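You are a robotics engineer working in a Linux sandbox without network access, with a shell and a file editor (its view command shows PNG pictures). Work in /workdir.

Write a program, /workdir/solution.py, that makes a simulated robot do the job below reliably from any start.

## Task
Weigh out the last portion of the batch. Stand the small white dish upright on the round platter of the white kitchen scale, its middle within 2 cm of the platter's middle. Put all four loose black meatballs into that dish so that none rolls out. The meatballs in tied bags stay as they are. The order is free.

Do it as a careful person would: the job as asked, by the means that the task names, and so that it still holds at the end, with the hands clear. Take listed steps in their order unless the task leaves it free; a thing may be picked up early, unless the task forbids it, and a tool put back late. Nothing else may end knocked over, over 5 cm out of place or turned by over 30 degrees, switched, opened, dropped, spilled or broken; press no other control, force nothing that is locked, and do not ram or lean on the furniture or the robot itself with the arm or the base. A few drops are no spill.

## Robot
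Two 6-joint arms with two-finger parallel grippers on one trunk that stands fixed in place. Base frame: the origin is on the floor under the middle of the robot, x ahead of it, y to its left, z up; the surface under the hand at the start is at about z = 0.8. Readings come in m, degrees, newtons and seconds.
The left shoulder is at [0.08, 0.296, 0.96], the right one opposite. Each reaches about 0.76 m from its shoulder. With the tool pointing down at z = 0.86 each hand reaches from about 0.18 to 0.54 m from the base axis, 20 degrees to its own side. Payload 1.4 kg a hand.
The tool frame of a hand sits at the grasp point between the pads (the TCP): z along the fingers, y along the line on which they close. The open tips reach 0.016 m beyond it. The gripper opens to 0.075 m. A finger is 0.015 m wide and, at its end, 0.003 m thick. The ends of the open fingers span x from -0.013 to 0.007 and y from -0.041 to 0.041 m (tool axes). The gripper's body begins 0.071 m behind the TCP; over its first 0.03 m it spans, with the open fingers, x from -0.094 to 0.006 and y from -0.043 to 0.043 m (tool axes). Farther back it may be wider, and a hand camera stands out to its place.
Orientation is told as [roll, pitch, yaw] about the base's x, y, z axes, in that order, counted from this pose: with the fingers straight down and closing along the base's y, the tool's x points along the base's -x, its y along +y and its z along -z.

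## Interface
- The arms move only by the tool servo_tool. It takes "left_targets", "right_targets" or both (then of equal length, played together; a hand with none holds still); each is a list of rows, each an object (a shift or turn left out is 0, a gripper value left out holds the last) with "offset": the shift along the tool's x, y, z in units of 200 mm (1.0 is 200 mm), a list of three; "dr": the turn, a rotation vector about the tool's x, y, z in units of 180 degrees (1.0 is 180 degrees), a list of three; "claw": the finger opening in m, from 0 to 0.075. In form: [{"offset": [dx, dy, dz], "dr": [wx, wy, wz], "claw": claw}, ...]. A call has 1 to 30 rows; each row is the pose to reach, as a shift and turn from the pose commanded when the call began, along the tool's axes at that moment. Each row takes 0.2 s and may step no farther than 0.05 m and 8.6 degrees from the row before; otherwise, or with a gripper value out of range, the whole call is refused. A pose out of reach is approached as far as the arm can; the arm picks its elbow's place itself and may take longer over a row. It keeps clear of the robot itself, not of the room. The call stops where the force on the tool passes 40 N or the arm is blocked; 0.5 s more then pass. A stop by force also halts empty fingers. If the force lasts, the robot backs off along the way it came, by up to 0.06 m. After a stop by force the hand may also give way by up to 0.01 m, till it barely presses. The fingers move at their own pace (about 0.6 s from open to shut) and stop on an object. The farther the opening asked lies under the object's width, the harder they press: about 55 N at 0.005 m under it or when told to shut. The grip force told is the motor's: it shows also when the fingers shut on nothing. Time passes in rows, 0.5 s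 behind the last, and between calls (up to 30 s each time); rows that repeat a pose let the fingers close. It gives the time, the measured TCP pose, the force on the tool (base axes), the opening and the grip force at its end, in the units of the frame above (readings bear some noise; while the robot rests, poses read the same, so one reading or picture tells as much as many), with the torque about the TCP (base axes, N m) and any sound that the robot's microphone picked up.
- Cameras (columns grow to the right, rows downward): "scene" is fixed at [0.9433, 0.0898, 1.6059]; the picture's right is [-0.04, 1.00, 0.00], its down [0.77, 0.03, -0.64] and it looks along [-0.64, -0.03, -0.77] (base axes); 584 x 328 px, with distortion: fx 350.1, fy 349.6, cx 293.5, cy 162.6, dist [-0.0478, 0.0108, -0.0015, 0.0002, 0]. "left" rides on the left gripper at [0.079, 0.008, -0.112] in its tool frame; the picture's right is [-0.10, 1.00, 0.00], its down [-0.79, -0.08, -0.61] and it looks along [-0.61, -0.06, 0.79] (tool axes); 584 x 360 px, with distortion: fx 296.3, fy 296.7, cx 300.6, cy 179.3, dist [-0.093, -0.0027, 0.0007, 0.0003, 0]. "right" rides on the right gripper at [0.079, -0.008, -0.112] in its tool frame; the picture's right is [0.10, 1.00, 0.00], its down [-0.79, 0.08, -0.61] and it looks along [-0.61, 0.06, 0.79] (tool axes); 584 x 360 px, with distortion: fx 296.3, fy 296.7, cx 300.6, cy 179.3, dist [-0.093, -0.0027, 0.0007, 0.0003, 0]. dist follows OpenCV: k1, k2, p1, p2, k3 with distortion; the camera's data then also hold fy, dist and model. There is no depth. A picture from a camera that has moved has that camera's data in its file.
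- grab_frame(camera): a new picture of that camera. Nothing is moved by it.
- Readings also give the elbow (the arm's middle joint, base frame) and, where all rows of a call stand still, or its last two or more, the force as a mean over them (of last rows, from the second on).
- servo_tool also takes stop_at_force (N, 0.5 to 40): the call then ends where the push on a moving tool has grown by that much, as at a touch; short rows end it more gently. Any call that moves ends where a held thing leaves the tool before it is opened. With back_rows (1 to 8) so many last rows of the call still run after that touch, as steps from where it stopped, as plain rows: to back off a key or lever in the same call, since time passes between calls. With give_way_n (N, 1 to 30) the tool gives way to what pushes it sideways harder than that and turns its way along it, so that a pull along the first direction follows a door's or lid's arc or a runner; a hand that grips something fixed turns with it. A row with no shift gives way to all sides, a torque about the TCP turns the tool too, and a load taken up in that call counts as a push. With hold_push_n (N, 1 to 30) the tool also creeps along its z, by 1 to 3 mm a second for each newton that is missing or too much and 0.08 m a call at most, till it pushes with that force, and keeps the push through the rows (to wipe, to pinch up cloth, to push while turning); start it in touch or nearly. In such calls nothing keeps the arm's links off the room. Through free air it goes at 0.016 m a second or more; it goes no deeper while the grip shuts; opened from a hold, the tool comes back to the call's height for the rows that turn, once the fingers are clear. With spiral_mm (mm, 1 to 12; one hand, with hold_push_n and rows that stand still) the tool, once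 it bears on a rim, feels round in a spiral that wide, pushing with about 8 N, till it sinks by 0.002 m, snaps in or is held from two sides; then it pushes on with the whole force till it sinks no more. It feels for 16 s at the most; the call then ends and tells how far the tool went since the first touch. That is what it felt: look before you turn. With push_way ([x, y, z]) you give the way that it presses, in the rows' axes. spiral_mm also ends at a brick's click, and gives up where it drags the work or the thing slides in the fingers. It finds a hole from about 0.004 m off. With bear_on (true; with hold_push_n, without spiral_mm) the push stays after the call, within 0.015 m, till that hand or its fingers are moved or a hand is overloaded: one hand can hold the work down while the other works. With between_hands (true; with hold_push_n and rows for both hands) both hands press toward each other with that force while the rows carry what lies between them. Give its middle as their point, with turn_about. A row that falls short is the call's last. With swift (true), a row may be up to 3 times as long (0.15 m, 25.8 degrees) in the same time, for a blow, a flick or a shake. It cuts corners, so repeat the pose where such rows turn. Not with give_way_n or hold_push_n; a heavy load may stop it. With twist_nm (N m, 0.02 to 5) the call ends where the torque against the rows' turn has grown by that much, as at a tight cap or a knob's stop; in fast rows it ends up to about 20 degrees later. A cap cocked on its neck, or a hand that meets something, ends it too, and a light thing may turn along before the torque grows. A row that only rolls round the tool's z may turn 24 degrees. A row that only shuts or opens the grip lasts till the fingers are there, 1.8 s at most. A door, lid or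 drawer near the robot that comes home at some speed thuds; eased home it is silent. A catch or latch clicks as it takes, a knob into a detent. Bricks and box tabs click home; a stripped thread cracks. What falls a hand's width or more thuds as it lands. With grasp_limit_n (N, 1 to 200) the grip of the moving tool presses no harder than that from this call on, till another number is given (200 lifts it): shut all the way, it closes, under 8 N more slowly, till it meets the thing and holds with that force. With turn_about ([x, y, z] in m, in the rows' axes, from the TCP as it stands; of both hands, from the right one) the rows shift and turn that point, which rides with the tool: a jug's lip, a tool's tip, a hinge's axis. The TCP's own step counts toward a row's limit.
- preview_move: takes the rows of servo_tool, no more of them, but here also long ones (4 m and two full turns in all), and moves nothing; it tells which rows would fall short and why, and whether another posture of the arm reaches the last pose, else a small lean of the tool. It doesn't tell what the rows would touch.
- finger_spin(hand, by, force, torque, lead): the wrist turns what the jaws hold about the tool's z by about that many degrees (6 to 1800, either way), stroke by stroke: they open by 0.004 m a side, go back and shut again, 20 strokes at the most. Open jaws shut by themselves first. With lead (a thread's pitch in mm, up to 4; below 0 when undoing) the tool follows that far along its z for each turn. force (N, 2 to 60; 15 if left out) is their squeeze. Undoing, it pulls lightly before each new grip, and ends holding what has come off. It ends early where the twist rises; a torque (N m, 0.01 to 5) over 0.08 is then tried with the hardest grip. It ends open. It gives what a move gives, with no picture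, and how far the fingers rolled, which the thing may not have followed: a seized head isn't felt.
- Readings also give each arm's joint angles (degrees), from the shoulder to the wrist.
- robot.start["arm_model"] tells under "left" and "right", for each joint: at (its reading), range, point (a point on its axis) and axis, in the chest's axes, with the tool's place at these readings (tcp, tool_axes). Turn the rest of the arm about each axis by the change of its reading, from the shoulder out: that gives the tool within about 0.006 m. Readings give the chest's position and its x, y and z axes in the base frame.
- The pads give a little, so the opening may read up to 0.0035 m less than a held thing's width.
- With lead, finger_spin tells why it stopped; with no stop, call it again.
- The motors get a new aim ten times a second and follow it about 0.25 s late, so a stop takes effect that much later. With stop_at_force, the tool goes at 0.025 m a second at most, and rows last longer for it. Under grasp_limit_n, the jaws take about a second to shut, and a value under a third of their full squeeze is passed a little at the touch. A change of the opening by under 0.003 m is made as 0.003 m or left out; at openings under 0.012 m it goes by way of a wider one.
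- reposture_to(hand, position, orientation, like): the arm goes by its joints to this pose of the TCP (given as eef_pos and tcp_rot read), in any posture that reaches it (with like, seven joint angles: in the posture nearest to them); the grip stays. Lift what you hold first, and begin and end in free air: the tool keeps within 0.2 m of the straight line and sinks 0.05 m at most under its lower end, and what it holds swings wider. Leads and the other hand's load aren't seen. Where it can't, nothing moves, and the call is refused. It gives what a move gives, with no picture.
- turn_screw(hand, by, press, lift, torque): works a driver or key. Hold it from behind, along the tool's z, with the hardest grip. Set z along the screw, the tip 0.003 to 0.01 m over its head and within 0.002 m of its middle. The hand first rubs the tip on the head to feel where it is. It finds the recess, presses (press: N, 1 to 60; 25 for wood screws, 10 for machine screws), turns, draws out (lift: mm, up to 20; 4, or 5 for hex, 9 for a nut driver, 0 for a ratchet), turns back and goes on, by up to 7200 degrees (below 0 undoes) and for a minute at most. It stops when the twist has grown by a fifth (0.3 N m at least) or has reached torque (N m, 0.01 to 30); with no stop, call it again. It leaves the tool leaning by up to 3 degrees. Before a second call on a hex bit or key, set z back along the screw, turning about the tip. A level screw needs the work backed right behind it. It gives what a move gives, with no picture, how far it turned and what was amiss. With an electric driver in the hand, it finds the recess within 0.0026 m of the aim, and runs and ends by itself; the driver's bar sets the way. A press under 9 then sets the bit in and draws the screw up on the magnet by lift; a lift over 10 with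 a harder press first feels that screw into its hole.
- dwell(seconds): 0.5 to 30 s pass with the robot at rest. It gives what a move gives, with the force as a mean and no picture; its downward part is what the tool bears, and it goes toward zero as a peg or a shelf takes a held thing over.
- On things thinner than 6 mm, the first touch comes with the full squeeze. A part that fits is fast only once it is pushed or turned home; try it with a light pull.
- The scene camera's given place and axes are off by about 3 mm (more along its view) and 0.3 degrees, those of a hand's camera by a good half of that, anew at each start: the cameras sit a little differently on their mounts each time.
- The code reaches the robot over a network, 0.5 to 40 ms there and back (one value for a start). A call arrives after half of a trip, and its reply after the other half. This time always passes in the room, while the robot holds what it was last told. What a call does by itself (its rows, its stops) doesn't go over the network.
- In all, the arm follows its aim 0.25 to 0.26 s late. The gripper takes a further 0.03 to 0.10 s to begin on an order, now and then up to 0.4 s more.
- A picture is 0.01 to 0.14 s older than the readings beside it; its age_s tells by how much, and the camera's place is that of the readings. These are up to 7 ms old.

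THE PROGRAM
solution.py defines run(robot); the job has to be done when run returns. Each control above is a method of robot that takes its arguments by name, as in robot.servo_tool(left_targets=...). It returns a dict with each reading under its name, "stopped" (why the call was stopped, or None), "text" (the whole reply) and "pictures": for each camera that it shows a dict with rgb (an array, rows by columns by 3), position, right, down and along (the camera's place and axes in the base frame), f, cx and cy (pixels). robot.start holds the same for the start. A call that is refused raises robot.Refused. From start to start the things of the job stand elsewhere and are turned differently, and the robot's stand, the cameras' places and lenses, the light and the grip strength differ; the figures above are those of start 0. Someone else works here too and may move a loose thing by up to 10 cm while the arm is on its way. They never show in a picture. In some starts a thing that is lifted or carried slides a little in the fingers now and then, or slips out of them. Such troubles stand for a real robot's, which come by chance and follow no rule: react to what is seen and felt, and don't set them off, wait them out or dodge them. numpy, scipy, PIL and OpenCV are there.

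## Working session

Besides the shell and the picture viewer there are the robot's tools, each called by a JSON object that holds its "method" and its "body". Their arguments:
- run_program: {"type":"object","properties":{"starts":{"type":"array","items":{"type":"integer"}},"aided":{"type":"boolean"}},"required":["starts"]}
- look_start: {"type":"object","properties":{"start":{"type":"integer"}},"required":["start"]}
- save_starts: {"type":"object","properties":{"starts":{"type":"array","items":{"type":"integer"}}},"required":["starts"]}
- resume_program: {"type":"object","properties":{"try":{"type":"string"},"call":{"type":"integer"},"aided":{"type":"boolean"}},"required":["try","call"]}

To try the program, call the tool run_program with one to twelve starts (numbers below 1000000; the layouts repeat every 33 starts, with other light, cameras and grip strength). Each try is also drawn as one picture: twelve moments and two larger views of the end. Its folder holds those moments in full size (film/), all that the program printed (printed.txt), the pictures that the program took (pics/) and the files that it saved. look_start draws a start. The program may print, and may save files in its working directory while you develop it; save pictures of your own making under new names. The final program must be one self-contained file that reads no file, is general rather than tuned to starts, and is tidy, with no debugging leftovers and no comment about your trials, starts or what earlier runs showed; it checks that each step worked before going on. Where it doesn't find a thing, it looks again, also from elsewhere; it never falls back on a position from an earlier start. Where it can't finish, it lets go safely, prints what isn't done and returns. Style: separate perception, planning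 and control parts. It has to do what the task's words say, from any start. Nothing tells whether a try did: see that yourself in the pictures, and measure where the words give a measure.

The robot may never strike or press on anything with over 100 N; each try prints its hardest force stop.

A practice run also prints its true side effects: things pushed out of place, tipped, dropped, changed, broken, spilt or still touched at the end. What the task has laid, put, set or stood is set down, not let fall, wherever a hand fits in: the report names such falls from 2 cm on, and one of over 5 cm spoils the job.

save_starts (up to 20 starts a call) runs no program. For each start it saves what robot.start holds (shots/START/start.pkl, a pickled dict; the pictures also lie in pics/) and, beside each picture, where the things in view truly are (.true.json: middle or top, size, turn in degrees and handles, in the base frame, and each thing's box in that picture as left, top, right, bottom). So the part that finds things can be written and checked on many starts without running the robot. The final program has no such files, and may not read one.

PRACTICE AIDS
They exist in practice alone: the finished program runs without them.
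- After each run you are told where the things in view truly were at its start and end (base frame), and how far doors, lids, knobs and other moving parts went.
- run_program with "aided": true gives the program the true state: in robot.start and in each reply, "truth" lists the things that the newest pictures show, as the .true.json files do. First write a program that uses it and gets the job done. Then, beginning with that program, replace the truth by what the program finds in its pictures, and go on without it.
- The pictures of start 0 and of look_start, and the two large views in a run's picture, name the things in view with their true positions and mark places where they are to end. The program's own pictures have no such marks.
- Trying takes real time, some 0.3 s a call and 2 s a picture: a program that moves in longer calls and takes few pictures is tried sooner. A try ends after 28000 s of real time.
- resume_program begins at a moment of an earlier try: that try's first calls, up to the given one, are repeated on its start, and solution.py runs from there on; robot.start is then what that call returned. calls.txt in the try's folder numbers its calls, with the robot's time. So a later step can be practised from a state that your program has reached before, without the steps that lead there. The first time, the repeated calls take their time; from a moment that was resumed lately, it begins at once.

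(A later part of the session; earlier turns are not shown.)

```bash
cd /workdir/dev; cat src/b_perception.py
```

```text
# ==================================================================== perception

# Edge points of a thing in its own frame. Seen from the camera along a tangent, the right side is
# the darker one where the sign is 1, the lighter one where it is -1, and either where it is 0.
Outline = namedtuple('Outline', 'points tangents signs')


def join(*outlines):
    return Outline(*(np.concatenate(part) for part in zip(*outlines)))


def ring(count):
    angles = (np.arange(count) + 0.5) * 2 * np.pi / count
    return np.stack([np.cos(angles), np.sin(angles), np.zeros(count)], -1)


def circle_outline(radius, z, sign, count):
    return Outline(radius * ring(count) + z * UP, np.cross(UP, ring(count)), np.full(count, sign))


def line_outline(start, end, sign, count):
    tangent = unit(np.subtract(end, start))
    return Outline(np.linspace(start, end, count), np.tile(tangent, (count, 1)), np.full(count, sign))


def box_outline(box, z, sign, spacing):
    a, b, radius = box[0] - box[2], box[1] - box[2], box[2]
    corners = circle_outline(radius, z, sign, 4 * round(np.pi * radius / 2 / spacing))
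    corners.points[:, :2] += np.sign(corners.points[:, :2]) * [a, b]
    sides = [line_outline((s * a, s * box[1], z), (-s * a, s * box[1], z), sign, round(2 * a / spacing))
             for s in (-1, 1)]
    ends = [line_outline((s * box[0], -s * b, z), (s * box[0], s * b, z), sign, round(2 * b / spacing))
            for s in (-1, 1)]
    return join(corners, *sides, *ends)


def key_strip_outline(z=0.0286):
    return join(line_outline((-0.129, -0.07, z), (-0.129, 0.066, z), 1, 36),
                line_outline((-0.1025, -0.07, z), (-0.1025, 0.066, z), -1, 36),
                line_outline((-0.124, 0.003, z), (-0.107, 0.003, z), 1, 8),
                line_outline((-0.124, 0.064, z), (-0.107, 0.064, z), -1, 6),
                line_outline((-0.124, -0.0735, z), (-0.107, -0.0735, z), -1, 8))


def fingertip_outline():
    """The edges of the open fingers as the hand's camera sees them, in the tool frame."""
    corners = np.array([(0.0065, 0.044, -0.012), (0.0065, 0.04, 0.0145), (0.004, 0.0378, 0.0155),
                        (-0.0065, 0.0375, 0.014), (-0.026, 0.0375, -0.012)])
    return join(*(line_outline(a * (1, side, 1), b * (1, side, 1), -side, count)
                  for side in (1, -1) for a, b, count in zip(corners[:-1], corners[1:], (12, 3, 8, 8))))


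OUTLINES = {
    'tray': join(box_outline(TRAY_BOX, 0.046, 1, 0.011), box_outline(TRAY_BOX, 0.046, 0, 0.016),
                 box_outline(TRAY_OPENING, TRAY_HEIGHT, -1, 0.011)),
    'scale': join(circle_outline(PLATTER_RADIUS, PLATTER_HEIGHT, 1, 50), key_strip_outline()),
    'dish': circle_outline(DISH_RADIUS - DISH_WALL / 2, DISH_HEIGHT, 0, 60),
    'ball': circle_outline(BALL_RADIUS, 0.0, 0, 32),
    'fingers': fingertip_outline(),
}
ROUGHNESS = {'tray': 0.0005, 'scale': 0.0005, 'dish': 0.001, 'ball': 0.0012, 'fingers': 0.0002}
SHADOW_DEPTH = 0.27
RIMS = {'tray': (TRAY_OPENING, 0.013, TRAY_HEIGHT), 'dish': ((DISH_RADIUS - DISH_WALL,) * 3, DISH_WALL, DISH_HEIGHT)}


class View:
    """One picture with its camera. A hand's picture has the arm's joint readings and is placed in the tool frame."""

    def __init__(self, picture, joints=None):
        self.joints = joints
        self.position = np.array(picture['position'], float)
        self.axes = Rotation.from_matrix(np.array([picture[k] for k in ('right', 'down', 'along')]).T).as_matrix()
        self.focal = np.array([picture['f'], picture.get('fy', picture['f'])])
        self.centre = np.array([picture['cx'], picture['cy']])
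        self.dist = np.array(picture.get('dist', np.zeros(5)), float)
        self.light = np.log(picture['rgb'].astype(np.float32).mean(2) + 15)
        self.free = np.zeros(self.light.shape, np.uint8)
        self.free[2:-2, 2:-2] = 1

    def placed(self, position, axes):
        view = copy.copy(self)
        view.position, view.axes = position, axes
        return view

    def project(self, points):
        local = (points - self.position) @ self.axes
        depth = np.maximum(local[..., 2], 1e-4)
        x, y = local[..., 0] / depth, local[..., 1] / depth
        r2 = np.minimum(x * x + y * y, 2.5)
        k1, k2, p1, p2, k3 = self.dist
        gain = 1 + r2 * (k1 + r2 * (k2 + r2 * k3))
        return np.stack([x * gain + 2 * p1 * x * y + p2 * (r2 + 2 * x * x),
                         y * gain + p1 * (r2 + 2 * y * y) + 2 * p2 * x * y], -1) * self.focal + self.centre

    def scale(self, points):
        """Pixels per metre at these points."""
        return self.focal[0] / np.linalg.norm(points - self.position, axis=-1)

    def facing(self, points):
        """Axes at these points whose z points at the camera."""
        z = unit(self.position - points)
        x = unit(np.cross(z, self.axes[:, 1]))
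        return np.stack([x, np.cross(z, x), z], -1)

    def sees(self, points):
        """Whether points fall within the picture and clear of the robot."""
        return sample(self.free, self.project(points), cv2.INTER_NEAREST) > 0

    def cover(self, points, margin):
        """Leave out the part of the picture that a convex body takes up."""
        points = points[(points - self.position) @ self.axes[:, 2] > 0.01]
        if len(points):
            hull = cv2.convexHull(np.clip(self.project(points), -4000, 4000).round().astype(np.int32))
            cv2.fillConvexPoly(self.free, hull, 0)
            cv2.polylines(self.free, [hull], True, 0, 2 * margin)

    def gradient(self, blur):
        smooth = cv2.GaussianBlur(self.light, (0, 0), blur)
        return np.dstack([cv2.Sobel(smooth, -1, 1, 0), cv2.Sobel(smooth, -1, 0, 1)]) * (blur / 8)

    def flat_slopes(self, grid, faint):
        """Slopes of brightness over a level grid, as complex numbers whose size saturates above faint."""
        flat = cv2.GaussianBlur(sample(self.light, self.project(grid)), (0, 0), 0.8)
        slope = (cv2.Sobel(flat, -1, 0, 1) + 1j * cv2.Sobel(flat, -1, 1, 0)) / 8 * self.sees(grid)
        return (slope / (np.abs(slope) + faint)).astype(np.complex64)


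def sample(image, pixels, interpolation=cv2.INTER_LINEAR):
    flat = np.clip(pixels, -9999, 9999).astype(np.float32).reshape(-1, 2)
    padded = np.resize(flat, (len(flat) // 1024 + 1, 1024, 2))
    values = cv2.remap(image, padded, None, interpolation)
    return values.reshape(-1, *image.shape[2:])[:len(flat)].reshape(pixels.shape[:-1] + image.shape[2:])


GRID_STEP = 0.002


def ground_grid(z, area=WORK_AREA):
    x, y = np.meshgrid(np.arange(*area[0], GRID_STEP), np.arange(*area[1], GRID_STEP), indexing='ij')
    return np.stack([x, y, np.full_like(x, z)], -1)


def best_place(grid, scores, foot, yaw=0.0):
    x, y, _ = grid[np.unravel_index(scores.argmax(), scores.shape)]
    return scores.max(), standing(x, y, foot, yaw)


def search_outline(view, name, yaws):
    """The score and the pose of the best fit of an outline anywhere on the table."""
    points, tangents, signs = OUTLINES[name]
    grid = ground_grid(TABLE)
    size = [cv2.getOptimalDFTSize(n + int(np.linalg.norm(points, axis=1).max() / GRID_STEP)) for n in grid.shape[:2]]
    layers = []
    for z, signed in set(zip(points[:, 2], signs != 0)):
        slopes = view.flat_slopes(grid + z * UP, 0.04)
        field = slopes if signed else slopes ** 2 / (np.abs(slopes) + 1e-6)
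        layers.append(((points[:, 2] == z) & ((signs != 0) == signed), fft.fft2(field, size)))
    found = []
    for yaw in yaws:
        rot = turn_about(2, yaw).T
        cells = np.round(points @ rot / GRID_STEP).astype(int)[:, :2]
        lefts = tangents @ rot @ [1j, -1, 0]
        weights = np.where(signs == 0, lefts ** 2, signs * lefts) / len(signs)
        total = 0
        for members, spectrum in layers:
            kernel = np.zeros(size, np.complex64)
            np.add.at(kernel, tuple(cells[members].T), weights[members])
            total = total + spectrum * np.conj(fft.fft2(kernel))
        found.append(best_place(grid, fft.ifft2(total).real[:grid.shape[0], :grid.shape[1]], TABLE, yaw))
    return max(found, key=lambda pair: pair[0])


def search_dish(view, foot, allowed):
    """The score and the pose of the ring of the dish's size whose weaker half is clearest."""
    grid = ground_grid(foot + DISH_HEIGHT)
    slopes = view.flat_slopes(grid, 0.004)
    votes = []
    for x, y, _ in ring(24):
        across = slopes * np.complex64(x - 1j * y)
        radial = np.abs(across.real) - np.abs(across.imag)
        radii = (DISH_RADIUS + np.array([-0.004, -0.002, 0, 0.002])) / GRID_STEP
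        votes.append(np.max([np.roll(radial, (-round(r * x), -round(r * y)), (0, 1)) for r in radii], 0))
    return best_place(grid, np.sort(votes, 0)[:12].mean(0) * allowed(grid), foot)


def edge_strength(slope, signs):
    return np.where(signs == 0, np.abs(slope), -slope * signs)


def nearest_edges(gradient, pixels, normals, signs, reach):
    """How far along its normal the strongest edge within reach lies from each pixel, and how clear it is."""
    offsets = reach[:, None] * np.linspace(-1, 1, 33)
    slopes = sample(gradient, pixels[:, None] + offsets[..., None] * normals[:, None], cv2.INTER_CUBIC)
    strength = edge_strength((slopes * normals[:, None]).sum(-1), signs[:, None])
    best = strength.argmax(1)
    clear = np.tanh(np.maximum(strength.max(1) - 0.005, 0) / 0.02) * (best % 32 > 0)
    return offsets[np.arange(len(best)), best], clear


def align_edges(view, pixels, normals, signs, motions):
    """The mix of the possible motions of these pixels that lays them best on edges, by random search."""
    random = np.random.default_rng(0)
    _, sizes, ways = np.linalg.svd(np.einsum('nik,ni->nk', motions, normals), full_matrices=False)
    ways = ways[sizes > np.sqrt(len(pixels)) * 0.6]
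    motions = (motions @ ways.T).reshape(len(pixels) * 2, len(ways))
    mean, spread = np.zeros(len(ways)), np.eye(len(ways))
    for _ in range(14 if len(ways) else 0):
        mixes = random.multivariate_normal(mean, spread, 1200)
        moves = (mixes @ motions.T).reshape(len(mixes), -1, 2)
        blur = np.clip(0.4 * (moves * normals).sum(-1).std(0).mean(), 1.0, 6.0)
        slopes = sample(view.gradient(blur) * view.free[..., None], pixels + moves)
        strength = np.tanh(edge_strength((slopes * normals).sum(-1), signs) / 0.1) * np.where(signs == 0, 0.7, 1)
        best = mixes[np.argsort((mixes ** 2).sum(1) * 0.7 - strength.sum(1))[:60]]
        mean, spread = best.mean(0), np.atleast_2d(np.cov(best.T)) * 1.3
    return mean @ ways


def spread_of(shift, turned):
    return np.concatenate([np.broadcast_to(shift, 3), np.broadcast_to(turned, 3)])


class Estimate:
    """A Kalman filter over the errors of the arm and the cameras, and over the poses of the things."""

    ERRORS = {'joints': np.array([0.7, 1.0, 0.8, 3.5, 1.8, 1.8]), 'arm': spread_of(0.004, 0.4),
              'mount': spread_of((0.0015, 0.0015, 0.002), 0.2), 'scene': spread_of((0.003, 0.003, 0.006), 0.3)}
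    DRIFT = {'arm': spread_of(0.0016, 0.4), 'scene': spread_of(0.0002, 0.0),
             'dish': spread_of((0.0015, 0.0015, 0.0), 0.0)}
    FRESH = {'tray': spread_of((0.008, 0.008, 0.0005), (0.1, 0.1, 2.5)),
             'scale': spread_of((0.008, 0.008, 0.0005), (0.1, 0.1, 2.5)),
             'dish': spread_of((0.005, 0.005, 0.0007), (0.5, 0.5, 0.0)),
             'ball': spread_of((0.005, 0.005, 0.001), 0.0)}
    IN_HAND = spread_of(0.005, (8.0, 8.0, 0.0))
    JOLT = spread_of(0.006, 2.0)
    ROWS = {name: i for i, name in enumerate([*ERRORS, *FRESH])}

    def __init__(self, kinematics):
        self.kinematics = kinematics
        self.state = np.zeros((len(self.ROWS), 6))
        self.cov = np.diag(np.concatenate([*self.ERRORS.values(), *self.FRESH.values()]) ** 2)
        self.known = set()

    def __getitem__(self, name):
        return self.state[self.ROWS[name]].copy()

    def place(self, name, pose, spread=None):
        """Start anew with a thing at about this pose."""
        block = slice(6 * self.ROWS[name], 6 * self.ROWS[name] + 6)
        self.state[self.ROWS[name]] = pose
        self.cov[block, :] = self.cov[:, block] = 0
        self.cov[block, block] = np.diag((self.FRESH[name] if spread is None else spread) ** 2)
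        self.known.add(name)

    def loosen(self, name, spread):
        block = slice(6 * self.ROWS[name], 6 * self.ROWS[name] + 6)
        self.cov[block, block] += np.diag(spread ** 2)

    def moved(self, step):
        other = copy.copy(self)
        other.state = self.state + step.reshape(-1, 6)
        return other

    def arm(self):
        """The kinematics that tell where the tool truly is."""
        return self.kinematics.corrected(self['joints'], self['arm'][:3], self['arm'][3:])

    def camera(self, view):
        """The view with its camera where it truly is."""
        error = self['scene' if view.joints is None else 'mount']
        position, axes = view.position + view.axes @ error[:3], view.axes @ turn(error[3:])
        if view.joints is not None:
            tcp, tool = self.arm().forward(view.joints)
            position, axes = tcp + tool @ position, tool @ axes
        return view.placed(position, axes)

    def in_sight(self, camera, points):
        """Whether the camera sees these points past the robot and past the rims of the tray and the dish."""
        visible = camera.sees(points)
        for name in self.known & set(RIMS):
            opening, width, height = RIMS[name]
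            local, eye = to_local(self[name], points), to_local(self[name], camera.position)
            at_rim = local + (eye - local) * ((height - local[..., 2:]) / (eye[2] - local[..., 2:]))
            gap = box_distance(at_rim, opening)
            visible &= (local[..., 2] > height - 0.004) | np.where(box_distance(local, opening) < 0, gap < 0, gap > width)
        return visible

    def edges(self, view, names):
        """The camera, and the points and tangents of these things' outlines in the base frame."""
        camera, points, tangents = self.camera(view), [], []
        for name in names:
            if name == 'fingers':
                origin, axes = self.arm().forward(view.joints)
            else:
                origin = self[name][:3]
                axes = camera.facing(origin) if name == 'ball' else axes_of(self[name])
            points.append(OUTLINES[name].points @ axes.T + origin)
            tangents.append(OUTLINES[name].tangents @ axes.T)
        return camera, np.vstack(points), np.vstack(tangents)

    def linearised(self, view, names, root):
        """The outlines' pixels, their normals, how root's columns move them, their visibility and their scale."""
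        camera, points, tangents = self.edges(view, names)
        pixels = camera.project(points)
        normals = unit(camera.project(points + 1e-4 * tangents) - pixels)[:, ::-1] * [-1, 1]
        shifted = [self.moved(0.01 * column).edges(view, names) for column in root.T]
        motions = np.stack([(other.project(moved) - pixels) / 0.01 for other, moved, _ in shifted], -1)
        return pixels, normals, motions, self.in_sight(camera, points), camera.scale(points)

    def fitted(self, view, names):
        """The estimate after this picture, and for each thing in sight the share of its outline that fits."""
        owners = np.concatenate([np.full(len(OUTLINES[name].signs), i) for i, name in enumerate(names)])
        signs = np.concatenate([OUTLINES[name].signs for name in names])
        roughness = np.array([ROUGHNESS[name] for name in names])[owners]
        sizes = np.sqrt(np.diag(self.cov)) + 1e-12
        values, vectors = np.linalg.eigh(self.cov / np.outer(sizes, sizes))
        root = sizes[:, None] * vectors[:, values > 1e-9] * np.sqrt(values[values > 1e-9])
        count = root.shape[1]
        pixels, normals, motions, visible, _ = self.linearised(view, names, root)
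        if not visible.any():
            return self, {}
        mix = np.zeros(count + len(names))
        mix[:count] = align_edges(view, pixels[visible], normals[visible], signs[visible], motions[visible])
        pixels, normals, motions, visible, scale = self.moved(root @ mix[:count]).linearised(view, names, root)
        noise = np.hypot(0.5, roughness * scale)
        swelling = np.eye(len(names))[owners] * noise[:, None] * 0.7
        rows = np.hstack([np.einsum('nik,ni->nk', motions, normals), swelling])
        gradient, origin = view.gradient(0.9), mix.copy()
        for slack in (3.0, 2.0, 1.0, 1.0):
            shift = rows @ (mix - origin)
            offsets, clear = nearest_edges(gradient, pixels + shift[:, None] * normals, normals, signs, slack + 2 * noise)
            target = offsets + rows @ mix
            for _ in range(3):
                misfit = (target - rows @ mix) / noise
                weights = 0.3 * visible * clear / (1 + misfit ** 2) / noise ** 2
                information = np.eye(len(mix)) + rows.T @ (rows * weights[:, None])
                mix = np.linalg.solve(information, rows.T @ (weights * target))
        result = self.moved(root @ mix[:count])
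        result.cov = root @ np.linalg.inv(information)[:count, :count] @ root.T
        fits = clear * (np.abs(misfit) < 1.5)
        return result, {name: fits[visible & (owners == i)].mean() for i, name in enumerate(names)
                        if visible[owners == i].mean() > 0.3}
```

```bash
cd /workdir/dev; cat src/c_eyes.py
```

```text
def level_distance(points, place):
    return np.linalg.norm((points - place[:3])[..., :2], axis=-1)


def tray_spots(estimate):
    """A grid of the centres that a ball can have in the tray."""
    spots = ground_grid(TABLE + TRAY_FLOOR + BALL_RADIUS).reshape(-1, 3)
    return spots[box_distance(to_local(estimate['tray'], spots), TRAY_OPENING) < -0.018]


def stray_spots(estimate):
    """A grid of the centres that a ball can have on the table or the scale, within reach and off the keys."""
    spots = ground_grid(TABLE + BALL_RADIUS).reshape(-1, 3)
    spots = spots[(level_distance(spots, estimate.kinematics.points[0]) < REACH)
                  & (level_distance(spots, estimate['dish']) > DISH_RADIUS + 0.004)
                  & (box_distance(to_local(estimate['tray'], spots), TRAY_OPENING) > 0.005)]
    on_scale = to_local(estimate['scale'], spots)
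    spots[box_distance(on_scale - [SCALE_OFFSET, 0, 0], SCALE_BOX) < -0.005, 2] += SCALE_HEIGHT
    spots[level_distance(spots, estimate['scale']) < PLATTER_RADIUS, 2] = TABLE + PLATTER_HEIGHT + BALL_RADIUS
    return spots[box_distance(on_scale - [KEYS_OFFSET, 0, 0], KEYS_BOX) > 0]


def ball_outlines(camera, centres, radius, count=20):
    return centres[:, None] + radius * ring(count) @ np.swapaxes(camera.facing(centres), 1, 2)


def ball_scores(estimate, camera, spots):
    """How much of a sharp outline of a ball's size each spot has, less what is light within it."""
    outlines = ball_outlines(camera, spots, BALL_RADIUS)
    visible = estimate.in_sight(camera, outlines)
    centres = camera.project(spots)[:, None]
    spokes = camera.project(outlines) - centres
    ways, gradient, votes = unit(spokes), camera.gradient(1.0), 0
    for share in np.linspace(0.8, 1.2, 7):
        slopes = sample(gradient, centres + share * spokes)
        outward = (slopes * ways).sum(-1) - np.abs(slopes[..., 0] * ways[..., 1] - slopes[..., 1] * ways[..., 0])
        votes = np.maximum(votes, np.tanh(outward / 0.07) * (1 - 5 * (share - 1) ** 2))
    core = np.median(sample(camera.light, centres + 0.4 * spokes), axis=1, keepdims=True)
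    light = np.clip((sample(camera.light, centres + 0.7 * spokes) - core - 0.25) / 0.3, 0, 1)
    return ((votes - 1.5 * light) * visible).sum(1) / np.maximum(visible.sum(1), 14)


def peaks(spots, scores, least):
    """The centres of the balls that these scores tell of, the clearest first."""
    found = []
    while scores.max(initial=0) > least:
        distances = np.linalg.norm(spots - spots[scores.argmax()], axis=1)
        weights = np.maximum(scores - 0.85 * scores.max(), 0) * (distances < 0.006)
        found.append(weights @ spots / weights.sum())
        scores = scores * (distances > 1.5 * BALL_RADIUS)
    return found


def dark_spots(estimate, camera, spots):
    """Those of these spots that are in sight and as dark as a ball."""
    spots = spots[estimate.in_sight(camera, spots)]
    cores = np.median(sample(camera.light, camera.project(ball_outlines(camera, spots, 0.5 * BALL_RADIUS, 8))), axis=1)
    return spots[cores < np.percentile(camera.light, 90) - 0.65]


def find_balls(estimate, camera, spots, least):
    """The centres of the balls that stand out dark from a light ground at these spots."""
    spots = dark_spots(estimate, camera, spots)
    return peaks(spots, ball_scores(estimate, camera, spots), least)


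def find_new_balls(estimate, camera, earlier, spots, least):
    """The centres of the balls at these spots, on any ground, that weren't there in the camera's earlier picture.

    A spot that has grown darker has to be darker than a shadow makes it.
    """
    def change(points):
        return sample(camera.light, camera.project(points)) - sample(earlier.light, earlier.project(points))

    spots = dark_spots(estimate, camera, spots[(np.abs(change(spots)) > least) & earlier.sees(spots)])
    inside = change(np.hstack([ball_outlines(camera, spots, share * BALL_RADIUS, 8) for share in (0.3, 0.65)]))
    around = change(ball_outlines(camera, spots, 1.4 * BALL_RADIUS))
    sign = np.sign(inside.mean(1, keepdims=True))
    scores = np.percentile(sign * inside, 25, axis=1) - np.maximum(np.percentile(sign * around, 80, axis=1), 0)
    return peaks(spots, scores - SHADOW_DEPTH * (sign[:, 0] < 0), least)


def without_doubles(balls):
    kept = []
    for ball in balls:
        if all(np.linalg.norm(ball - other) > 1.5 * BALL_RADIUS for other in kept):
            kept.append(ball)
    return kept


def find_balls_in_dish(estimate, camera, most):
    """The centres, in the dish's frame, of at most so many balls that best cover what is dark inside the dish.

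    The dish grows darker as it fills, and a ball's dark part lies below its centre, since its top is glossy.
    """
    dish, grid = estimate['dish'], ground_grid(0.0, ((-0.05, 0.051),) * 2).reshape(-1, 3)
    radii = np.linalg.norm(grid, axis=1)
    mouth = to_base(dish, grid[radii < DISH_RADIUS - 0.004] + DISH_HEIGHT * UP)
    mouth = mouth[camera.sees(mouth)]
    if not len(mouth):
        return NO_POINTS
    inside = sample(camera.light, camera.project(mouth))
    rim = np.percentile(sample(camera.light, camera.project(to_base(dish, DISH_RADIUS * ring(60) + DISH_HEIGHT * UP))), 70)
    dark = np.clip((0.7 * rim + 0.3 * inside.mean() - 0.45 - inside) / 0.2, -0.6, 1)
    spots = grid[radii < 0.0255] + (DISH_FLOOR + BALL_RADIUS) * UP
    rays, offsets = unit(mouth - camera.position), to_base(dish, spots - 0.004 * UP) - camera.position
    covers = ((offsets ** 2).sum(1)[:, None] - (offsets @ rays.T) ** 2 < (1.02 * BALL_RADIUS) ** 2).astype(float)
    apart = np.linalg.norm(spots[:, None] - spots, axis=-1) > 1.9 * BALL_RADIUS
    price = 0.19 * np.pi * (BALL_RADIUS / GRID_STEP) ** 2

    def with_best_added(chosen):
        return chosen + [np.where(apart[chosen].all(0), covers @ (dark * ~covers[chosen].any(0)), -np.inf).argmax()]

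    trials = [[]]
    for count, first in itertools.product(range(1, most + 1), np.flatnonzero(covers @ dark > 0)[::5]):
        chosen = [first]
        for _ in range(2 * count):
            chosen = with_best_added(chosen[1:] if len(chosen) == count else chosen)
        trials.append(chosen)
    return spots[max(trials, key=lambda chosen: dark @ covers[chosen].any(0) - price * len(chosen))]


def cover_hand(view, tcp, axes, opening):
    """Leave the gripper out of its own camera's picture."""
    body = np.array([(x, y, z) for x in (-0.094, 0.0065) for y in (-0.055, 0.055) for z in (-0.064, -0.09)])
    for levels in (FINGER[:3, 0], FINGER[2:, 0]):
        for finger in finger_points(opening, levels):
            view.cover(finger.reshape(-1, 3) @ axes.T + tcp, 5)
    view.cover(body @ axes.T + tcp, 5)


# The estimate after a picture, its placed camera, the things that fit it, and those in sight that don't fit.
Sight = namedtuple('Sight', 'estimate camera seen missed')


class Eyes:
    """Takes pictures and keeps the estimate up to date with them."""

    FITS = {'scale': 0.45, 'tray': 0.36, 'dish': 0.45, 'ball': 0.48}
    GOOD_FIT = 0.6
    BALL_IN_TRAY, BALL_ELSEWHERE, NEW_BALL = 0.48, 0.85, 0.15

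    def __init__(self, robot, arm, other_arm):
        self.robot, self.arm, self.other_arm = robot, arm, other_arm
        self.estimate = Estimate(arm.kinematics)
        view, (tcp, tool) = View(robot.start['pictures']['left']), arm.kinematics.forward(arm.joints)
        self.mount = (view.position - tcp) @ tool, tool.T @ view.axes

    def take(self, camera, hidden):
        """A new picture in which the robot is covered, and with it these points of the tool frame."""
        picture = self.robot.grab_frame(camera=camera)['pictures'][camera]
        if camera == 'scene':
            view = View(picture)
            self.estimate.loosen('scene', Estimate.DRIFT['scene'])
            for part in (arm_parts(self.estimate.arm(), self.arm.joints, self.arm.opening)
                         + arm_parts(self.other_arm.kinematics, self.other_arm.joints, FULLY_OPEN)):
                self.estimate.camera(view).cover(part, 3)
            return view
        view = View(picture, self.arm.joints).placed(*self.mount)
        self.estimate.loosen('arm', Estimate.DRIFT['arm'])
        if self.arm.opening > FULLY_OPEN - 0.0005:
            fitted, fits = self.estimate.fitted(view, ['fingers'])
            if fits.get('fingers', 0) > 0.7:
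                self.estimate = fitted
        tcp, axes = self.estimate.arm().forward(view.joints)
        cover_hand(self.estimate.camera(view), tcp, axes, self.arm.opening)
        self.estimate.camera(view).cover(hidden @ axes.T + tcp, 8)
        return view

    def fit(self, view, names):
        """The estimate after a picture, and how well the things fit. Where they fit badly, the arm may have jolted."""
        fitted, fits = self.estimate.fitted(view, names)
        if view.joints is not None and min(fits.values(), default=1) < self.GOOD_FIT:
            jolted = copy.deepcopy(self.estimate)
            jolted.loosen('arm', Estimate.JOLT)
            refitted, refits = jolted.fitted(view, names)
            if sum(refits.get(name, 0) - fits[name] for name in fits) > 0.15:
                return refitted, refits
        return fitted, fits

    def track(self, view):
        """Correct the estimate by the things that fit the picture; give those and the ones that don't fit."""
        names, missed = sorted(self.estimate.known), set()
        while names:
            fitted, fits = self.fit(view, names)
            worst = min(fits, key=lambda name: fits[name] - self.FITS[name], default=None)
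            if worst is None or fits[worst] >= self.FITS[worst]:
                self.estimate = fitted
                return set(fits), missed
            names.remove(worst)
            missed.add(worst)
        return set(), missed

    def search(self, view, name):
        """Look for a thing all over the table, and forget it if it isn't found."""
        camera = self.estimate.camera(view)
        self.estimate.known.discard(name)
        if name != 'dish':
            score, pose = search_outline(camera, name, range(-180, 180, 4) if name == 'scale' else range(-90, 90, 3))
        elif 'scale' in self.estimate.known:
            def from_scale(grid):
                return box_distance(to_local(self.estimate['scale'], grid) - [SCALE_OFFSET, 0, 0], SCALE_BOX)
            score, pose = max(search_dish(camera, TABLE, lambda grid: from_scale(grid) > 0.02),
                              search_dish(camera, TABLE + PLATTER_HEIGHT, lambda grid: from_scale(grid) < 0),
                              key=lambda pair: pair[0])
        else:
            return
        if score > {'scale': 0.45, 'tray': 0.33, 'dish': 0.65}[name]:
            self.estimate.place(name, pose)

    def look(self, camera, search=False, hidden=NO_POINTS):
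        """Take a picture and learn from it. With search, things that are unknown or have moved are sought."""
        view = self.take(camera, hidden)
        self.estimate.loosen('dish', Estimate.DRIFT['dish'])
        before = copy.deepcopy(self.estimate)
        seen, missed = self.track(view)
        wanted = [name for name in ('scale', 'tray', 'dish')
                  if name not in self.estimate.known or (name in missed and camera == 'scene')]
        if search and wanted:
            self.estimate = before
            for name in wanted:
                self.search(view, name)
            seen, missed = self.track(view)
            self.estimate.known -= missed & set(wanted)
        return Sight(copy.deepcopy(self.estimate), self.estimate.camera(view), seen, missed)

    def balls_in_tray(self, sight):
        return find_balls(self.estimate, sight.camera, tray_spots(self.estimate), self.BALL_IN_TRAY)

    def strays(self, scene, hand, earlier):
        """Balls outside the tray and the dish: new ones since an earlier sight of the scene, or else plain ones."""
        spots = stray_spots(self.estimate)
        found = earlier and find_new_balls(self.estimate, scene.camera, earlier.camera, spots, self.NEW_BALL)
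        return found or find_balls(self.estimate, hand.camera, spots, self.BALL_ELSEWHERE)

    def balls_in_dish(self, scene, hand, most):
        sight = scene if 'dish' in scene.seen else hand
        return find_balls_in_dish(sight.estimate, sight.camera, most)
```

```bash
cd /workdir/dev; cat src/d_planning.py; cat debug_tail.py; cat t_pin.py t_pin3.py x_drop.py x_p.py
```

```text
# ====================================================================== planning

# A pose of the tool at a thing: the TCP's offset from the thing, the tool's axes, the way from there
# to where the approach begins, and the opening that the fingers have room for.
Grip = namedtuple('Grip', 'offset axes retreat opening')


class Setback(Exception):
    """A step can't be done or didn't work."""


class Slip(Setback):
    """The fingers have lost what they were to hold."""


class Obstacles:
    """The things that the hand and its load have to keep clear of."""

    def __init__(self, estimate, loose=(), served=(), without=()):
        self.poses = {name: estimate[name] for name in estimate.known - {'ball', *without}}
        self.balls = [(ball, BALL_RADIUS - 0.002) for ball in loose] + [(ball, BALL_RADIUS) for ball in served]

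    def distance(self, points):
        """Signed distances of points from the things. The table and the loose balls count as a little farther."""
        z = points[..., 2]
        gaps = [z - TABLE + 0.002, np.maximum(SIDE_LIMIT - points[..., 1], z - SIDE_HEIGHT)]
        if 'tray' in self.poses:
            local = to_local(self.poses['tray'], points)
            inset = -box_distance(local, TRAY_BOX)
            gaps.append(self.from_section(inset, local[..., 2], TRAY_SECTION))
        if 'dish' in self.poses:
            local = to_local(self.poses['dish'], points)
            radius = np.linalg.norm(local[..., :2], axis=-1)
            gaps.append(self.from_section(radius, local[..., 2], DISH_SECTION) - DISH_WALL / 2)
        if 'scale' in self.poses:
            local = to_local(self.poses['scale'], points)
            gaps.append(np.maximum(box_distance(local - [SCALE_OFFSET, 0, 0], SCALE_BOX), local[..., 2] - PLATTER_HEIGHT))
        gaps += [np.linalg.norm(points - ball, axis=-1) - radius for ball, radius in self.balls]
        return np.min(gaps, 0)

    @staticmethod
    def from_section(across, z, section):
        beneath = z < np.interp(across, *section.T, left=-1, right=-1)
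        return section_distance(across, z, section) * np.where(beneath, -1, 1)

    def room(self, tcps, axes, points):
        """The least distance of points in the tool frame from the things, for each tool pose."""
        return self.distance(points @ np.swapaxes(axes, 1, 2) + tcps[:, None]).min(1)


def combinations(*ranges):
    return [values.ravel() for values in np.meshgrid(*ranges, indexing='ij')]


def angle_between(axes, other):
    return np.degrees(np.linalg.norm(rotvec_of(axes @ other.T), axis=-1))


def ball_points():
    return BALL_RADIUS * unit(np.array([way for way in itertools.product((-1.0, 0.0, 1.0), repeat=3) if any(way)]))


def dish_points():
    profile = [(0.022, 0.0), *(DISH_SECTION[1:] + [DISH_WALL / 2, 0])]
    return np.vstack([radius * ring(12) + z * UP for radius, z in profile])


def from_right_to_left(balls):
    return sorted(balls, key=lambda ball: np.arctan2(ball[1], ball[0]))


def serving_spots(served):
    """Spots for the next ball in the dish's frame, and costs that grow as they leave less room for four in a ring."""
    spots = 0.02 * ring(24) + (DISH_FLOOR + BALL_RADIUS) * UP
    gaps = np.linalg.norm(spots[:, None] - served, axis=-1)
    misfits = [sum((np.roll(gaps[:, i], 6 * corner) for i, corner in enumerate(corners)), np.zeros(len(spots)))
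               for corners in itertools.permutations((1, 2, 3), len(served))]
    lifts = np.sqrt(np.maximum((2 * BALL_RADIUS) ** 2 - gaps ** 2, 0)).max(1, initial=0)
    return spots, lifts, 300 * np.min(misfits, 0) + 300 * lifts


class Planner:
    """Plans from the arm's present joint angles, with the arm and the things as they are now estimated."""

    def __init__(self, kinematics, joints, obstacles):
        self.kinematics, self.joints, self.obstacles = kinematics, joints, obstacles
        self.tcp, self.axes = kinematics.forward(joints)

    def choose(self, thing, offsets, axes, retreats, costs, opening, wanted=0.007, least=-0.002):
        """The cost and the best of these grips. What is lacking of the wanted room adds steeply to the costs."""
        costs = costs + 0.012 * angle_between(axes, self.axes)
        points, best = hand_points(opening), (np.inf, None)
        for batch in np.array_split(np.argsort(costs), len(costs) // 150 + 1):
            if costs[batch[0]] >= best[0]:
                break
            usable = np.ones(len(batch), bool)
            for share in (0, 1):
                q, reached = self.kinematics.inverse(thing + offsets[batch] + share * retreats[batch], axes[batch])
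                usable &= reached & self.kinematics.at_ease(q)
            batch = batch[usable]
            if len(batch):
                room = np.min([self.obstacles.room(thing + offsets[batch] + share * retreats[batch], axes[batch], points)
                               for share in (0, 0.15, 0.35, 0.65)], 0)
                lacking = 1000 * np.maximum(wanted - room, 0)
                totals = np.where(room > least, costs[batch] + 0.7 * lacking + 0.3 * lacking ** 2, np.inf)
                i = batch[totals.argmin()]
                best = min(best, (totals.min(), Grip(offsets[i], axes[i], retreats[i], opening)), key=lambda pair: pair[0])
        return best

    @staticmethod
    def best_of(choices, purpose):
        cost, grip = min(choices, key=lambda pair: pair[0])
        if np.isinf(cost):
            raise Setback(f'no room or reach to {purpose}')
        return grip

    def orientations(self, place, headings, pitches, leans):
        """Axes of the tool at a place, and a cost that grows as they depart from straight down."""
        heading, pitch, lean = combinations(headings, pitches, leans)
        costs = 0.005 * np.abs(heading) + 0.04 * np.abs(pitch) + 0.08 * np.abs(lean)
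        return tool_axes(self.kinematics.heading(place) + heading, pitch, lean), costs

    def lookout(self, place, distance):
        """Joint angles at which the hand's camera has a clear view of a place."""
        axes, costs = self.orientations(place, (-30, 0, 30), range(0, 60, 4), (0,))
        offsets = -axes @ [0.15 * distance, 0, distance]
        grip = self.best_of([self.choose(place, offsets, axes, 0 * offsets, costs, FULLY_OPEN, 0.03, 0.02)], 'look')
        return self.joints_at(place + grip.offset, grip.axes)

    def take_ball(self, ball):
        axes, costs = self.orientations(ball, range(-90, 91, 10), range(-15, 51, 3), (-12, -6, 0, 6, 12))
        retreats = -axes[..., 2] * (0.062 / -axes[:, 2, 2])[:, None]
        options = [(BALL_GRIP, 0.044, 0.0), (BALL_GRIP, 0.038, 1.5), (BALL_GRIP + [0.002, 0, 0.001], 0.038, 2.5)]
        return self.best_of([self.choose(ball, -axes @ point, axes, retreats, costs + extra, opening)
                             for point, opening, extra in options], 'take a meatball')

    def serve_ball(self, dish, served, held, width):
        """Where and how to let go of a ball that is held at this point of the tool: low, and going round the dish."""
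        spots, lifts, crowding = serving_spots(served)
        crowding -= 100 * spots @ turn_about(2, 45 - 90 * len(served)) @ self.bearing(dish[:3])[0]
        axes, costs = self.orientations(dish[:3], range(-90, 91, 15), range(0, 51, 6), (-24, -12, 0, 12, 24))
        which, drop, way = combinations(np.argsort(crowding)[:8], np.linspace(0.006, 0.018, 5), range(len(axes)))
        drop = np.maximum(drop, lifts[which] + 0.001)
        centres = to_base(dish, spots[which]) + drop[:, None] * UP
        retreats = 0.045 * unit(UP - 1.5 * axes[way, :, 2])
        choice = self.choose(dish[:3], centres - dish[:3] - axes[way] @ held, axes[way], retreats,
                             0.6 * costs[way] + crowding[which] + 450 * drop, width + 0.008, 0.0055)
        return self.best_of([choice], 'set the meatball into the dish')

    def take_dish(self, dish, goal):
        """A pinch on the rim, with the fingers along the wall, that also lets the dish be set down at the goal."""
        azimuth, spin = combinations(range(0, 360, 5), (-90, 90))
        around = turn_about(2, azimuth)
        axes = around @ turn_about(1, RIM_SLOPE) @ turn_about(2, spin) @ DOWN_POSE
        offsets = around @ RIM_POINT - axes @ RIM_GRIP
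        outward = turn(-10 * self.bearing(goal)[1])
        q, reached = self.kinematics.inverse(goal + offsets @ outward.T, outward @ axes)
        reached &= self.kinematics.at_ease(q)
        costs = np.array([0.0 if reached[spin == way].any() else 20.0 for way in spin])
        tilt = axes_of(np.append(dish[:5], 0))
        axes, offsets = tilt @ axes, offsets @ tilt.T
        costs += 0.02 * np.abs(self.kinematics.inverse(dish[:3] + offsets, axes)[0][:, 5])
        retreats = -0.06 * axes[..., 2]
        return self.best_of([self.choose(dish[:3], offsets, axes, retreats, costs + extra, opening, 0.005, -0.005)
                             for opening, extra in ((0.028, 0.0), (0.02, 1.5), (0.014, 4.0))], 'take the dish')

    def set_dish(self, goal, dish):
        """The tool's pose that stands the held dish, now at this pose, on the goal, as level as the reach allows."""
        outward, sideways = self.bearing(goal)
        yaw, tilt, short = combinations(range(0, 360, 6), (0, 3, 6, 9, 12), (0.0, 0.004, 0.008))
        level = turn(-tilt[:, None] * sideways) @ turn_about(2, yaw) @ axes_of(dish).T
        feet = DISH_SECTION[1, 0] * np.sin(np.radians(tilt))[:, None] * UP - short[:, None] * outward
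        axes, offsets = level @ self.axes, feet + level @ (self.tcp - dish[:3])
        retreats = np.tile(0.025 * UP - 0.012 * outward, (len(axes), 1))
        return self.best_of([self.choose(goal, offsets, axes, retreats, 0.7 * tilt + 700 * short, 0.02, 0.004)],
                            'set the dish down')

    def bearing(self, place):
        """The level directions away from the shoulder, and to the left of that, at a place."""
        return turn_about(2, self.kinematics.heading(place)).T[:2]

    def joints_at(self, tcp, axes):
        q, reached = self.kinematics.inverse(tcp, axes)
        if not np.all(reached):
            raise Setback('a pose is out of reach')
        return q

    def line(self, tcp, most_swing=8):
        """A joint path along a straight line, on which the fingers swing outward as far as the reach calls for."""
        shares = np.linspace(0, 1, 7)[1:, None]
        tcps, sideways = self.tcp + shares * (tcp - self.tcp), self.bearing(self.tcp)[1]
        for swing in range(0, most_swing + 1, 2):
            q, reached = self.kinematics.inverse(tcps, turn(-swing * shares * sideways) @ self.axes)
            if reached.all():
                return q
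        raise Setback('a pose is out of reach')

    def rise(self, shift):
        """A joint path upward: a straight one, or else by the shoulder alone."""
        try:
            return self.line(self.tcp + shift, 28)
        except Setback:
            return np.array([self.joints - shift[2] / 0.008 * SHOULDER])

    def transit(self, goal, points):
        """A joint path to the goal, arched by the shoulder no more than it takes to clear the things."""
        shares = np.linspace(0, 1, 21)[:, None]
        paths = [self.joints + shares * (goal - self.joints) - arch * np.sin(np.pi * shares) ** 0.6 * SHOULDER
                 for arch in (0, 2, 4, 6, 9, 12, 16, 22)]
        for path in paths:
            room = self.obstacles.room(*self.kinematics.forward(path), points)
            if np.all(room >= np.minimum(0.018, np.interp(shares[:, 0], (0, 1), room[[0, -1]])) - 0.002):
                return path[1:]
        raise Setback('no clear path')



# ---- practice-only logging
import pickle as _pk, time as _time, traceback as _tb
np.set_printoptions(precision=1, suppress=True, linewidth=200)
_LOG, _PICS, _NOW = [], [], {'t': 0, 'truth': {}}
def _say(*a): _LOG.append('%6.1f ' % _NOW['t'] + ' '.join(str(x) for x in a))
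def _truth(r):
    if 'truth' in r:
        T = {}
        for t in r['truth']: T.setdefault(t['name'], []).append(t)
        _NOW['truth'] = T
def _wrap(cls, name, after=None, before=None):
    f = getattr(cls, name)
    def g(self, *a, **k):
        if before: before(self, *a, **k)
        r = f(self, *a, **k)
        if after: after(self, r, *a, **k)
        return r
    setattr(cls, name, g)
def _sent(self, r, rows, **o):
    _NOW['t'] = r['time']; _NOW['n'] = _NOW.get('n', 0) + 1
    extra = [l for l in r['text'].split('\n') if l and not l.startswith(('time', 'left_', 'right_', 'chest', 'left joints allow', 'right joints allow', 'truth'))]
    if (extra or r['stopped']) and 'claw' not in rows[0]: _say('TEXT', r['stopped'], str(extra)[:400])
    if 'claw' in rows[0]: _say('  claw %.3f -> %.4f grip %s' % (rows[0]['claw'], self.opening, r[self.hand + '_grip_force']))
    _NOW['F'] = r[self.hand + '_contact_force']
def _moved(self, r, path, *a, **k):
    _say('  move', self.hand, self.kinematics.forward(self.joints)[0] * 1e3, 'miss', (self.kinematics.forward(self.joints)[0] - self.kinematics.forward(path[-1])[0]) * 1e3, 'F', _NOW['F'], 'open %.4f sq %.1f' % (self.opening, self.squeeze), 'sag', self.aim - self.joints)
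def _landed(self, r, thing, grip):
    _say('  LANDED', (self.tool()[0] - thing - grip.offset) * 1e3, 'ang %.1f' % angle_between(self.tool()[1], grip.axes), 'F', _NOW['F'])
def _indish(self, r, sight, *a):
    _say('  in dish', np.round(r[:, :2] * 1e3).astype(int).tolist())
    for P in _PICS[-2:]:
        if P['free'] is sight.camera.free: P['balls'] += list(to_base(self.estimate['dish'], r))
def _prelook(self, camera, **k):
    _NOW['pre'] = self.estimate.arm().forward(self.arm.joints); _NOW['st'] = self.estimate.state.copy(); _NOW['fits'] = []
def _looked(self, sight, camera, **k):
    E = self.estimate; p, R = E.arm().forward(self.arm.joints); p0, R0 = _NOW['pre']
    th = ' '.join('%s%s' % (n[0], np.round((E[n][:3] - _NOW['st'][E.ROWS[n]][:3]) * 1e3, 1).tolist()) for n in ('dish', 'ball') if n in sight.seen)
    _say('LOOK #%d' % (len(_PICS)), camera, 'arm', (p - p0) * 1e3, '%.1fdeg' % np.degrees(np.linalg.norm(rotvec_of(R @ R0.T))), th, ' / '.join(' '.join('%s%.2f' % (n[0], x) for n, x in f.items()) for f in _NOW['fits'] if f), 'MISSED %s' % sight.missed if sight.missed else '')
    _PICS.append(dict(camera=camera, picture=_NOW['pic'], q=self.arm.joints.copy(), opening=self.arm.opening, free=sight.camera.free, mount=self.mount, state=E.state.copy(), cov=E.cov.copy(), known=set(E.known), t=_NOW['t'], truth=_NOW['truth'], balls=[], step=_NOW.get('step')))
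def _balls(self, r, *a):
    _say('  balls', 'strays' if len(a) > 1 else 'tray', [np.round(b * 1e3).astype(int).tolist() for b in r])
    for P in _PICS[-2:]:
        if len(a) > 1 or P['free'] is a[0].camera.free: P['balls'] += list(r)
def _planned(name):
    def f(self, g, thing, *a):
        p = np.asarray(thing)[:3] + g.offset
        room = min(self.obstacles.room((p + k * g.retreat)[None], g.axes[None], hand_points(g.opening))[0] for k in (0, .15, .35, .65))
        if name == 'serve_ball': _say('  spot', (g.offset + g.axes @ a[1]) * 1e3, 'held', a[1] * 1e3)
        _say('  plan', name, 'at', np.asarray(thing)[:3] * 1e3, 'off', g.offset * 1e3, 'tilt %.0f lean %.0f open %.0f room %.1f' % (np.degrees(np.arccos(-g.axes[2, 2])), np.degrees(np.arcsin(g.axes[2, 1])), g.opening * 1e3, room * 1e3), 'q', self.kinematics.inverse(p, g.axes)[0].round())
    return f
_wrap(Arm, 'send', _sent); _wrap(Arm, 'follow', _moved); _wrap(Job, 'land', _landed); _wrap(Eyes, 'balls_in_dish', _indish)
_wrap(Eyes, 'look', _looked, _prelook); _wrap(Eyes, 'balls_in_tray', _balls); _wrap(Eyes, 'strays', _balls)
_wrap(Estimate, 'fitted', lambda s, r, *a: _NOW.setdefault('fits', []).append(r[1]))
for _n in ('take_ball', 'serve_ball', 'take_dish', 'set_dish'): _wrap(Planner, _n, _planned(_n))
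for _n in ('survey', 'take_dish', 'stand_dish', 'take_ball', 'serve_ball', 'recover', 'put_back', 'lower_load'):
    _wrap(Job, _n, None, lambda s, *a, _n=_n, **k: (_NOW.update(step=_n), _say('==', _n, 'call', _NOW.get('n', 0))))
_wrap(Arm, 'pinch', lambda s, r, *a: _say('  PINCHED', r, '%.4f' % s.opening, 'dq', s.joints - _NOW['q0']), lambda s, *a: _NOW.update(q0=s.joints))
_wrap(Job, 'measure_dish_in_hand', lambda s, r: _say('  in hand', s.load.origin * 1e3, 'up', s.load.upright * 100, 'tilt', s.estimate['dish'][3:5], 'foot', s.estimate['dish'][:3] * 1e3))
_attempt = Job.attempt
def _attempted(self, step):
    def logged():
        try: step()
        except Setback as e:
            _say('SETBACK', e, '<', ' '.join(f.name for f in _tb.extract_tb(e.__traceback__) if f.name not in ('g', 'logged'))); raise
    return _attempt(self, logged)
Job.attempt = _attempted
_run = run
class _Robot:
    def __init__(s, robot): s.r = robot
    def __getattr__(s, n): return getattr(s.r, n)
    def dwell(s, seconds):
        r = s.r.dwell(seconds=seconds); _NOW['n'] = _NOW.get('n', 0) + 1; _NOW['t'] = r['time']; _say('  settled %.4f grip %s' % (r['left_opening'], r['left_grip_force'])); return r
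    def grab_frame(s, camera):
        r = s.r.grab_frame(camera=camera); _NOW['pic'] = r['pictures'][camera]; _NOW['n'] = _NOW.get('n', 0) + 1; _truth(r); return r
def run(robot):
    t = _time.time()
    try:
        _run(_Robot(robot))
    except BaseException:
        _say(_tb.format_exc()); raise
    finally:
        _say('real %.0f s, cpu %.0f s' % (_time.time() - t, _time.process_time()))
        open('dbg.txt', 'w').write('\n'.join(_LOG) + '\n')
        for P in _PICS: P['picture'] = dict(P['picture'], rgb=cv2.imencode('.png', P['picture']['rgb'])[1]); P['free'] = cv2.imencode('.png', P['free'])[1]
        _pk.dump(({k: v for k, v in robot.start.items() if k != 'pictures'}, _PICS), open('pics.pkl', 'wb'))
import glob,re,sys,numpy as np
def pinches(first=57):
    for d in sorted(glob.glob('/workdir/runs/[01]*')):
        n=d.split('/')[-1]
        if int(n[:3])<first: continue
        try: L=open(d+'/dbg.txt').read().split('\n')
        except Exception: continue
        ev=None
        for i,l in enumerate(L):
            if 'LANDED' in l: ev=[]
            elif ev is not None:
                m=re.search(r'([\d.]+) +claw ([\d.]+) -> ([\d.]+) grip (-?[\d.]+)',l)
                if m: ev.append([float(m[3])*1e3,[float(m[4])],float(m[1]),float(m[3])*1e3]); continue
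                m=re.search(r'settled ([\d.]+) grip (-?[\d.]+)',l)
                if m and ev: ev[-1][1].append(float(m[2])); ev[-1][3]=float(m[1])*1e3; continue
                if 'PINCHED' in l and len(ev)%3==0:
                    rest=[]
                    for x in L[i+1:]:
                        if '== survey' in x: break
                        rest.append(x)
                    yield n,[ev[k:k+3] for k in range(0,len(ev),3)],rest
                ev=None
if __name__=='__main__':
    A=list(pinches()); print(len(A),'pinches',sum(len(t) for _,t,_ in A),'tries')
    fin=np.array([np.mean(t[-1][2][1]) for _,t,_ in A]); print('final',np.histogram(fin,[0,.95,1.1,1.3,1.5,1.7,2,2.5,3,5,50])[0])
    al=np.array([np.mean(x[2][1]) for _,t,_ in A for x in t]); print('all',np.histogram(al,[-1,.2,.35,.5,.65,.8,.95,1.1,1.3,1.5,1.7,2,2.5,3,5,50])[0])
    for n,t,rest in A:
        s=np.mean(t[-1][2][1]); prev=np.mean(t[-2][2][1]) if len(t)>1 else 0
        if s>1.75 or prev>0.75 or any('SETBACK' in x for x in rest):
            print(n[:3]+n[9:].rjust(3),' | '.join('%.1f/%.1f>%.1f/%.2f'%(x[1][0],x[1][1][0],x[2][3],np.mean(x[2][1])) for x in t[-3:]),'SB '+[x for x in rest if 'SETBACK' in x][0].split('SETBACK')[1][:40] if any('SETBACK' in x for x in rest) else '')
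from t_pin import *
A=list(pinches())
S=[(np.mean(x[2][1]),np.std(x[2][1],ddof=1),len(x[2][1])) for _,t,_ in A for x in t if len(x[2][1])>=4 and np.mean(x[2][1])<4]; S=np.array(S)
for a,b in zip([0,.2,.35,.5,.65,.8,1,1.2],[.2,.35,.5,.65,.8,1,1.2,3]):
    k=(S[:,0]>=a)&(S[:,0]<b)
    if k.any(): print(a,b,k.sum(),'sd %.2f'%np.sqrt((S[k,1]**2).mean()))
free=np.array([x[0][1][0] for _,t,_ in A for x in t]); print('free',np.unique(free,return_counts=True))
b=np.array([x[1][1][0] for _,t,_ in A for x in t]); print('b',np.unique(b,return_counts=True))
T=[]
for n,t,rest in A:
    sq=[]
    for x in rest:
        if 'claw' in x: break
        m=re.search(r' sq (-?[\d.]+)',x)
        if m: sq.append(float(m[1]))
    if len(sq)>=5 and np.mean(t[-1][2][1])<1.5: T.append((np.mean(t[-1][2][1]),*sq[:2],*sq[-3:]))
T=np.array(T); print(len(T),T.mean(0).round(2),T.std(0).round(2)); print(np.cov(T[:,1:].T).round(3))
# slope between successive tries
D=np.array([(np.mean(a[2][1]),(np.mean(b[2][1])-np.mean(a[2][1]))/(a[2][3]-b[2][3]),np.mean(b[2][1]),b[1][0]-b[2][3],b[1][1][0]) for _,t,_ in A for a,b in zip(t,t[1:]) if np.mean(a[2][1])>.35 and a[2][3]>b[2][3]+.3])
for a,b in((.35,.5),(.5,.65),(.65,.8),(.8,.96)):
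    k=(D[:,0]>=a)&(D[:,0]<b); print(a,b,k.sum(),'next',np.percentile(D[k,2],[5,25,50,75,95]).round(2),'overshoots',(D[k,3]>3.25).sum(),'touch at b',(D[k,4]>.25).sum())
N=np.array([(np.mean(a[2][1]),np.mean(b[2][1]),b[1][0]-b[2][3],b[1][1][0]) for _,t,_ in A for a,b in zip(t,t[1:]) if np.mean(a[2][1])<=.35])
for a,b in((0,.12),(.12,.36)):
    k=(N[:,0]>=a)&(N[:,0]<b); print(a,b,k.sum(),'next',np.percentile(N[k,1],[5,25,50,75,95,100]).round(2),'overshoots',(N[k,2]>3.25).sum(),'touch at b',(N[k,3]>.25).sum())
F=np.array([(np.mean(t[0][2][1]),t[0][1][0]-t[0][2][3],t[0][1][1][0]) for _,t,_ in A]); print('first',np.percentile(F[:,0],[50,75,90,95,99,100]).round(2),((F[:,1]>3.25)&(F[:,0]>1)).sum(),(F[:,2]>.25).sum())

_travel = Job.travel
def _travel2(self, goal):
    if 'rnd' not in _NOW:
        _NOW['rnd'] = np.random.default_rng(int(abs(sum(self.arm.robot.start['left_eef_pos'])) * 1e6)); _NOW['drops'] = 0
        _NOW['when'] = int(_NOW['rnd'].integers(0, 4))
    if self.holds(_WHAT) and _NOW['drops'] < _TIMES and (_WHAT == 'dish' or self.delivered >= _NOW['when']) and np.abs(goal - self.arm.joints).max() > 12:
        _NOW['drops'] += 1
        path = self.planner().transit(goal, np.vstack([hand_points(self.arm.opening), self.load.points]))
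        f = _NOW['rnd'].uniform(*_SHARE)
        self.arm.follow(path[:int(f * len(path))], 0.016)
        print('hook lets go at', np.round(self.load_origin() * 1e3), 'share %.2f' % f, 'after', self.delivered)
        self.arm.set_fingers(self.arm.opening + 0.01)
        raise Slip('hook')
    _travel(self, goal)
Job.travel = _travel2

_WHAT, _TIMES, _SHARE = "ball", 1, (0.3, 0.9)
```

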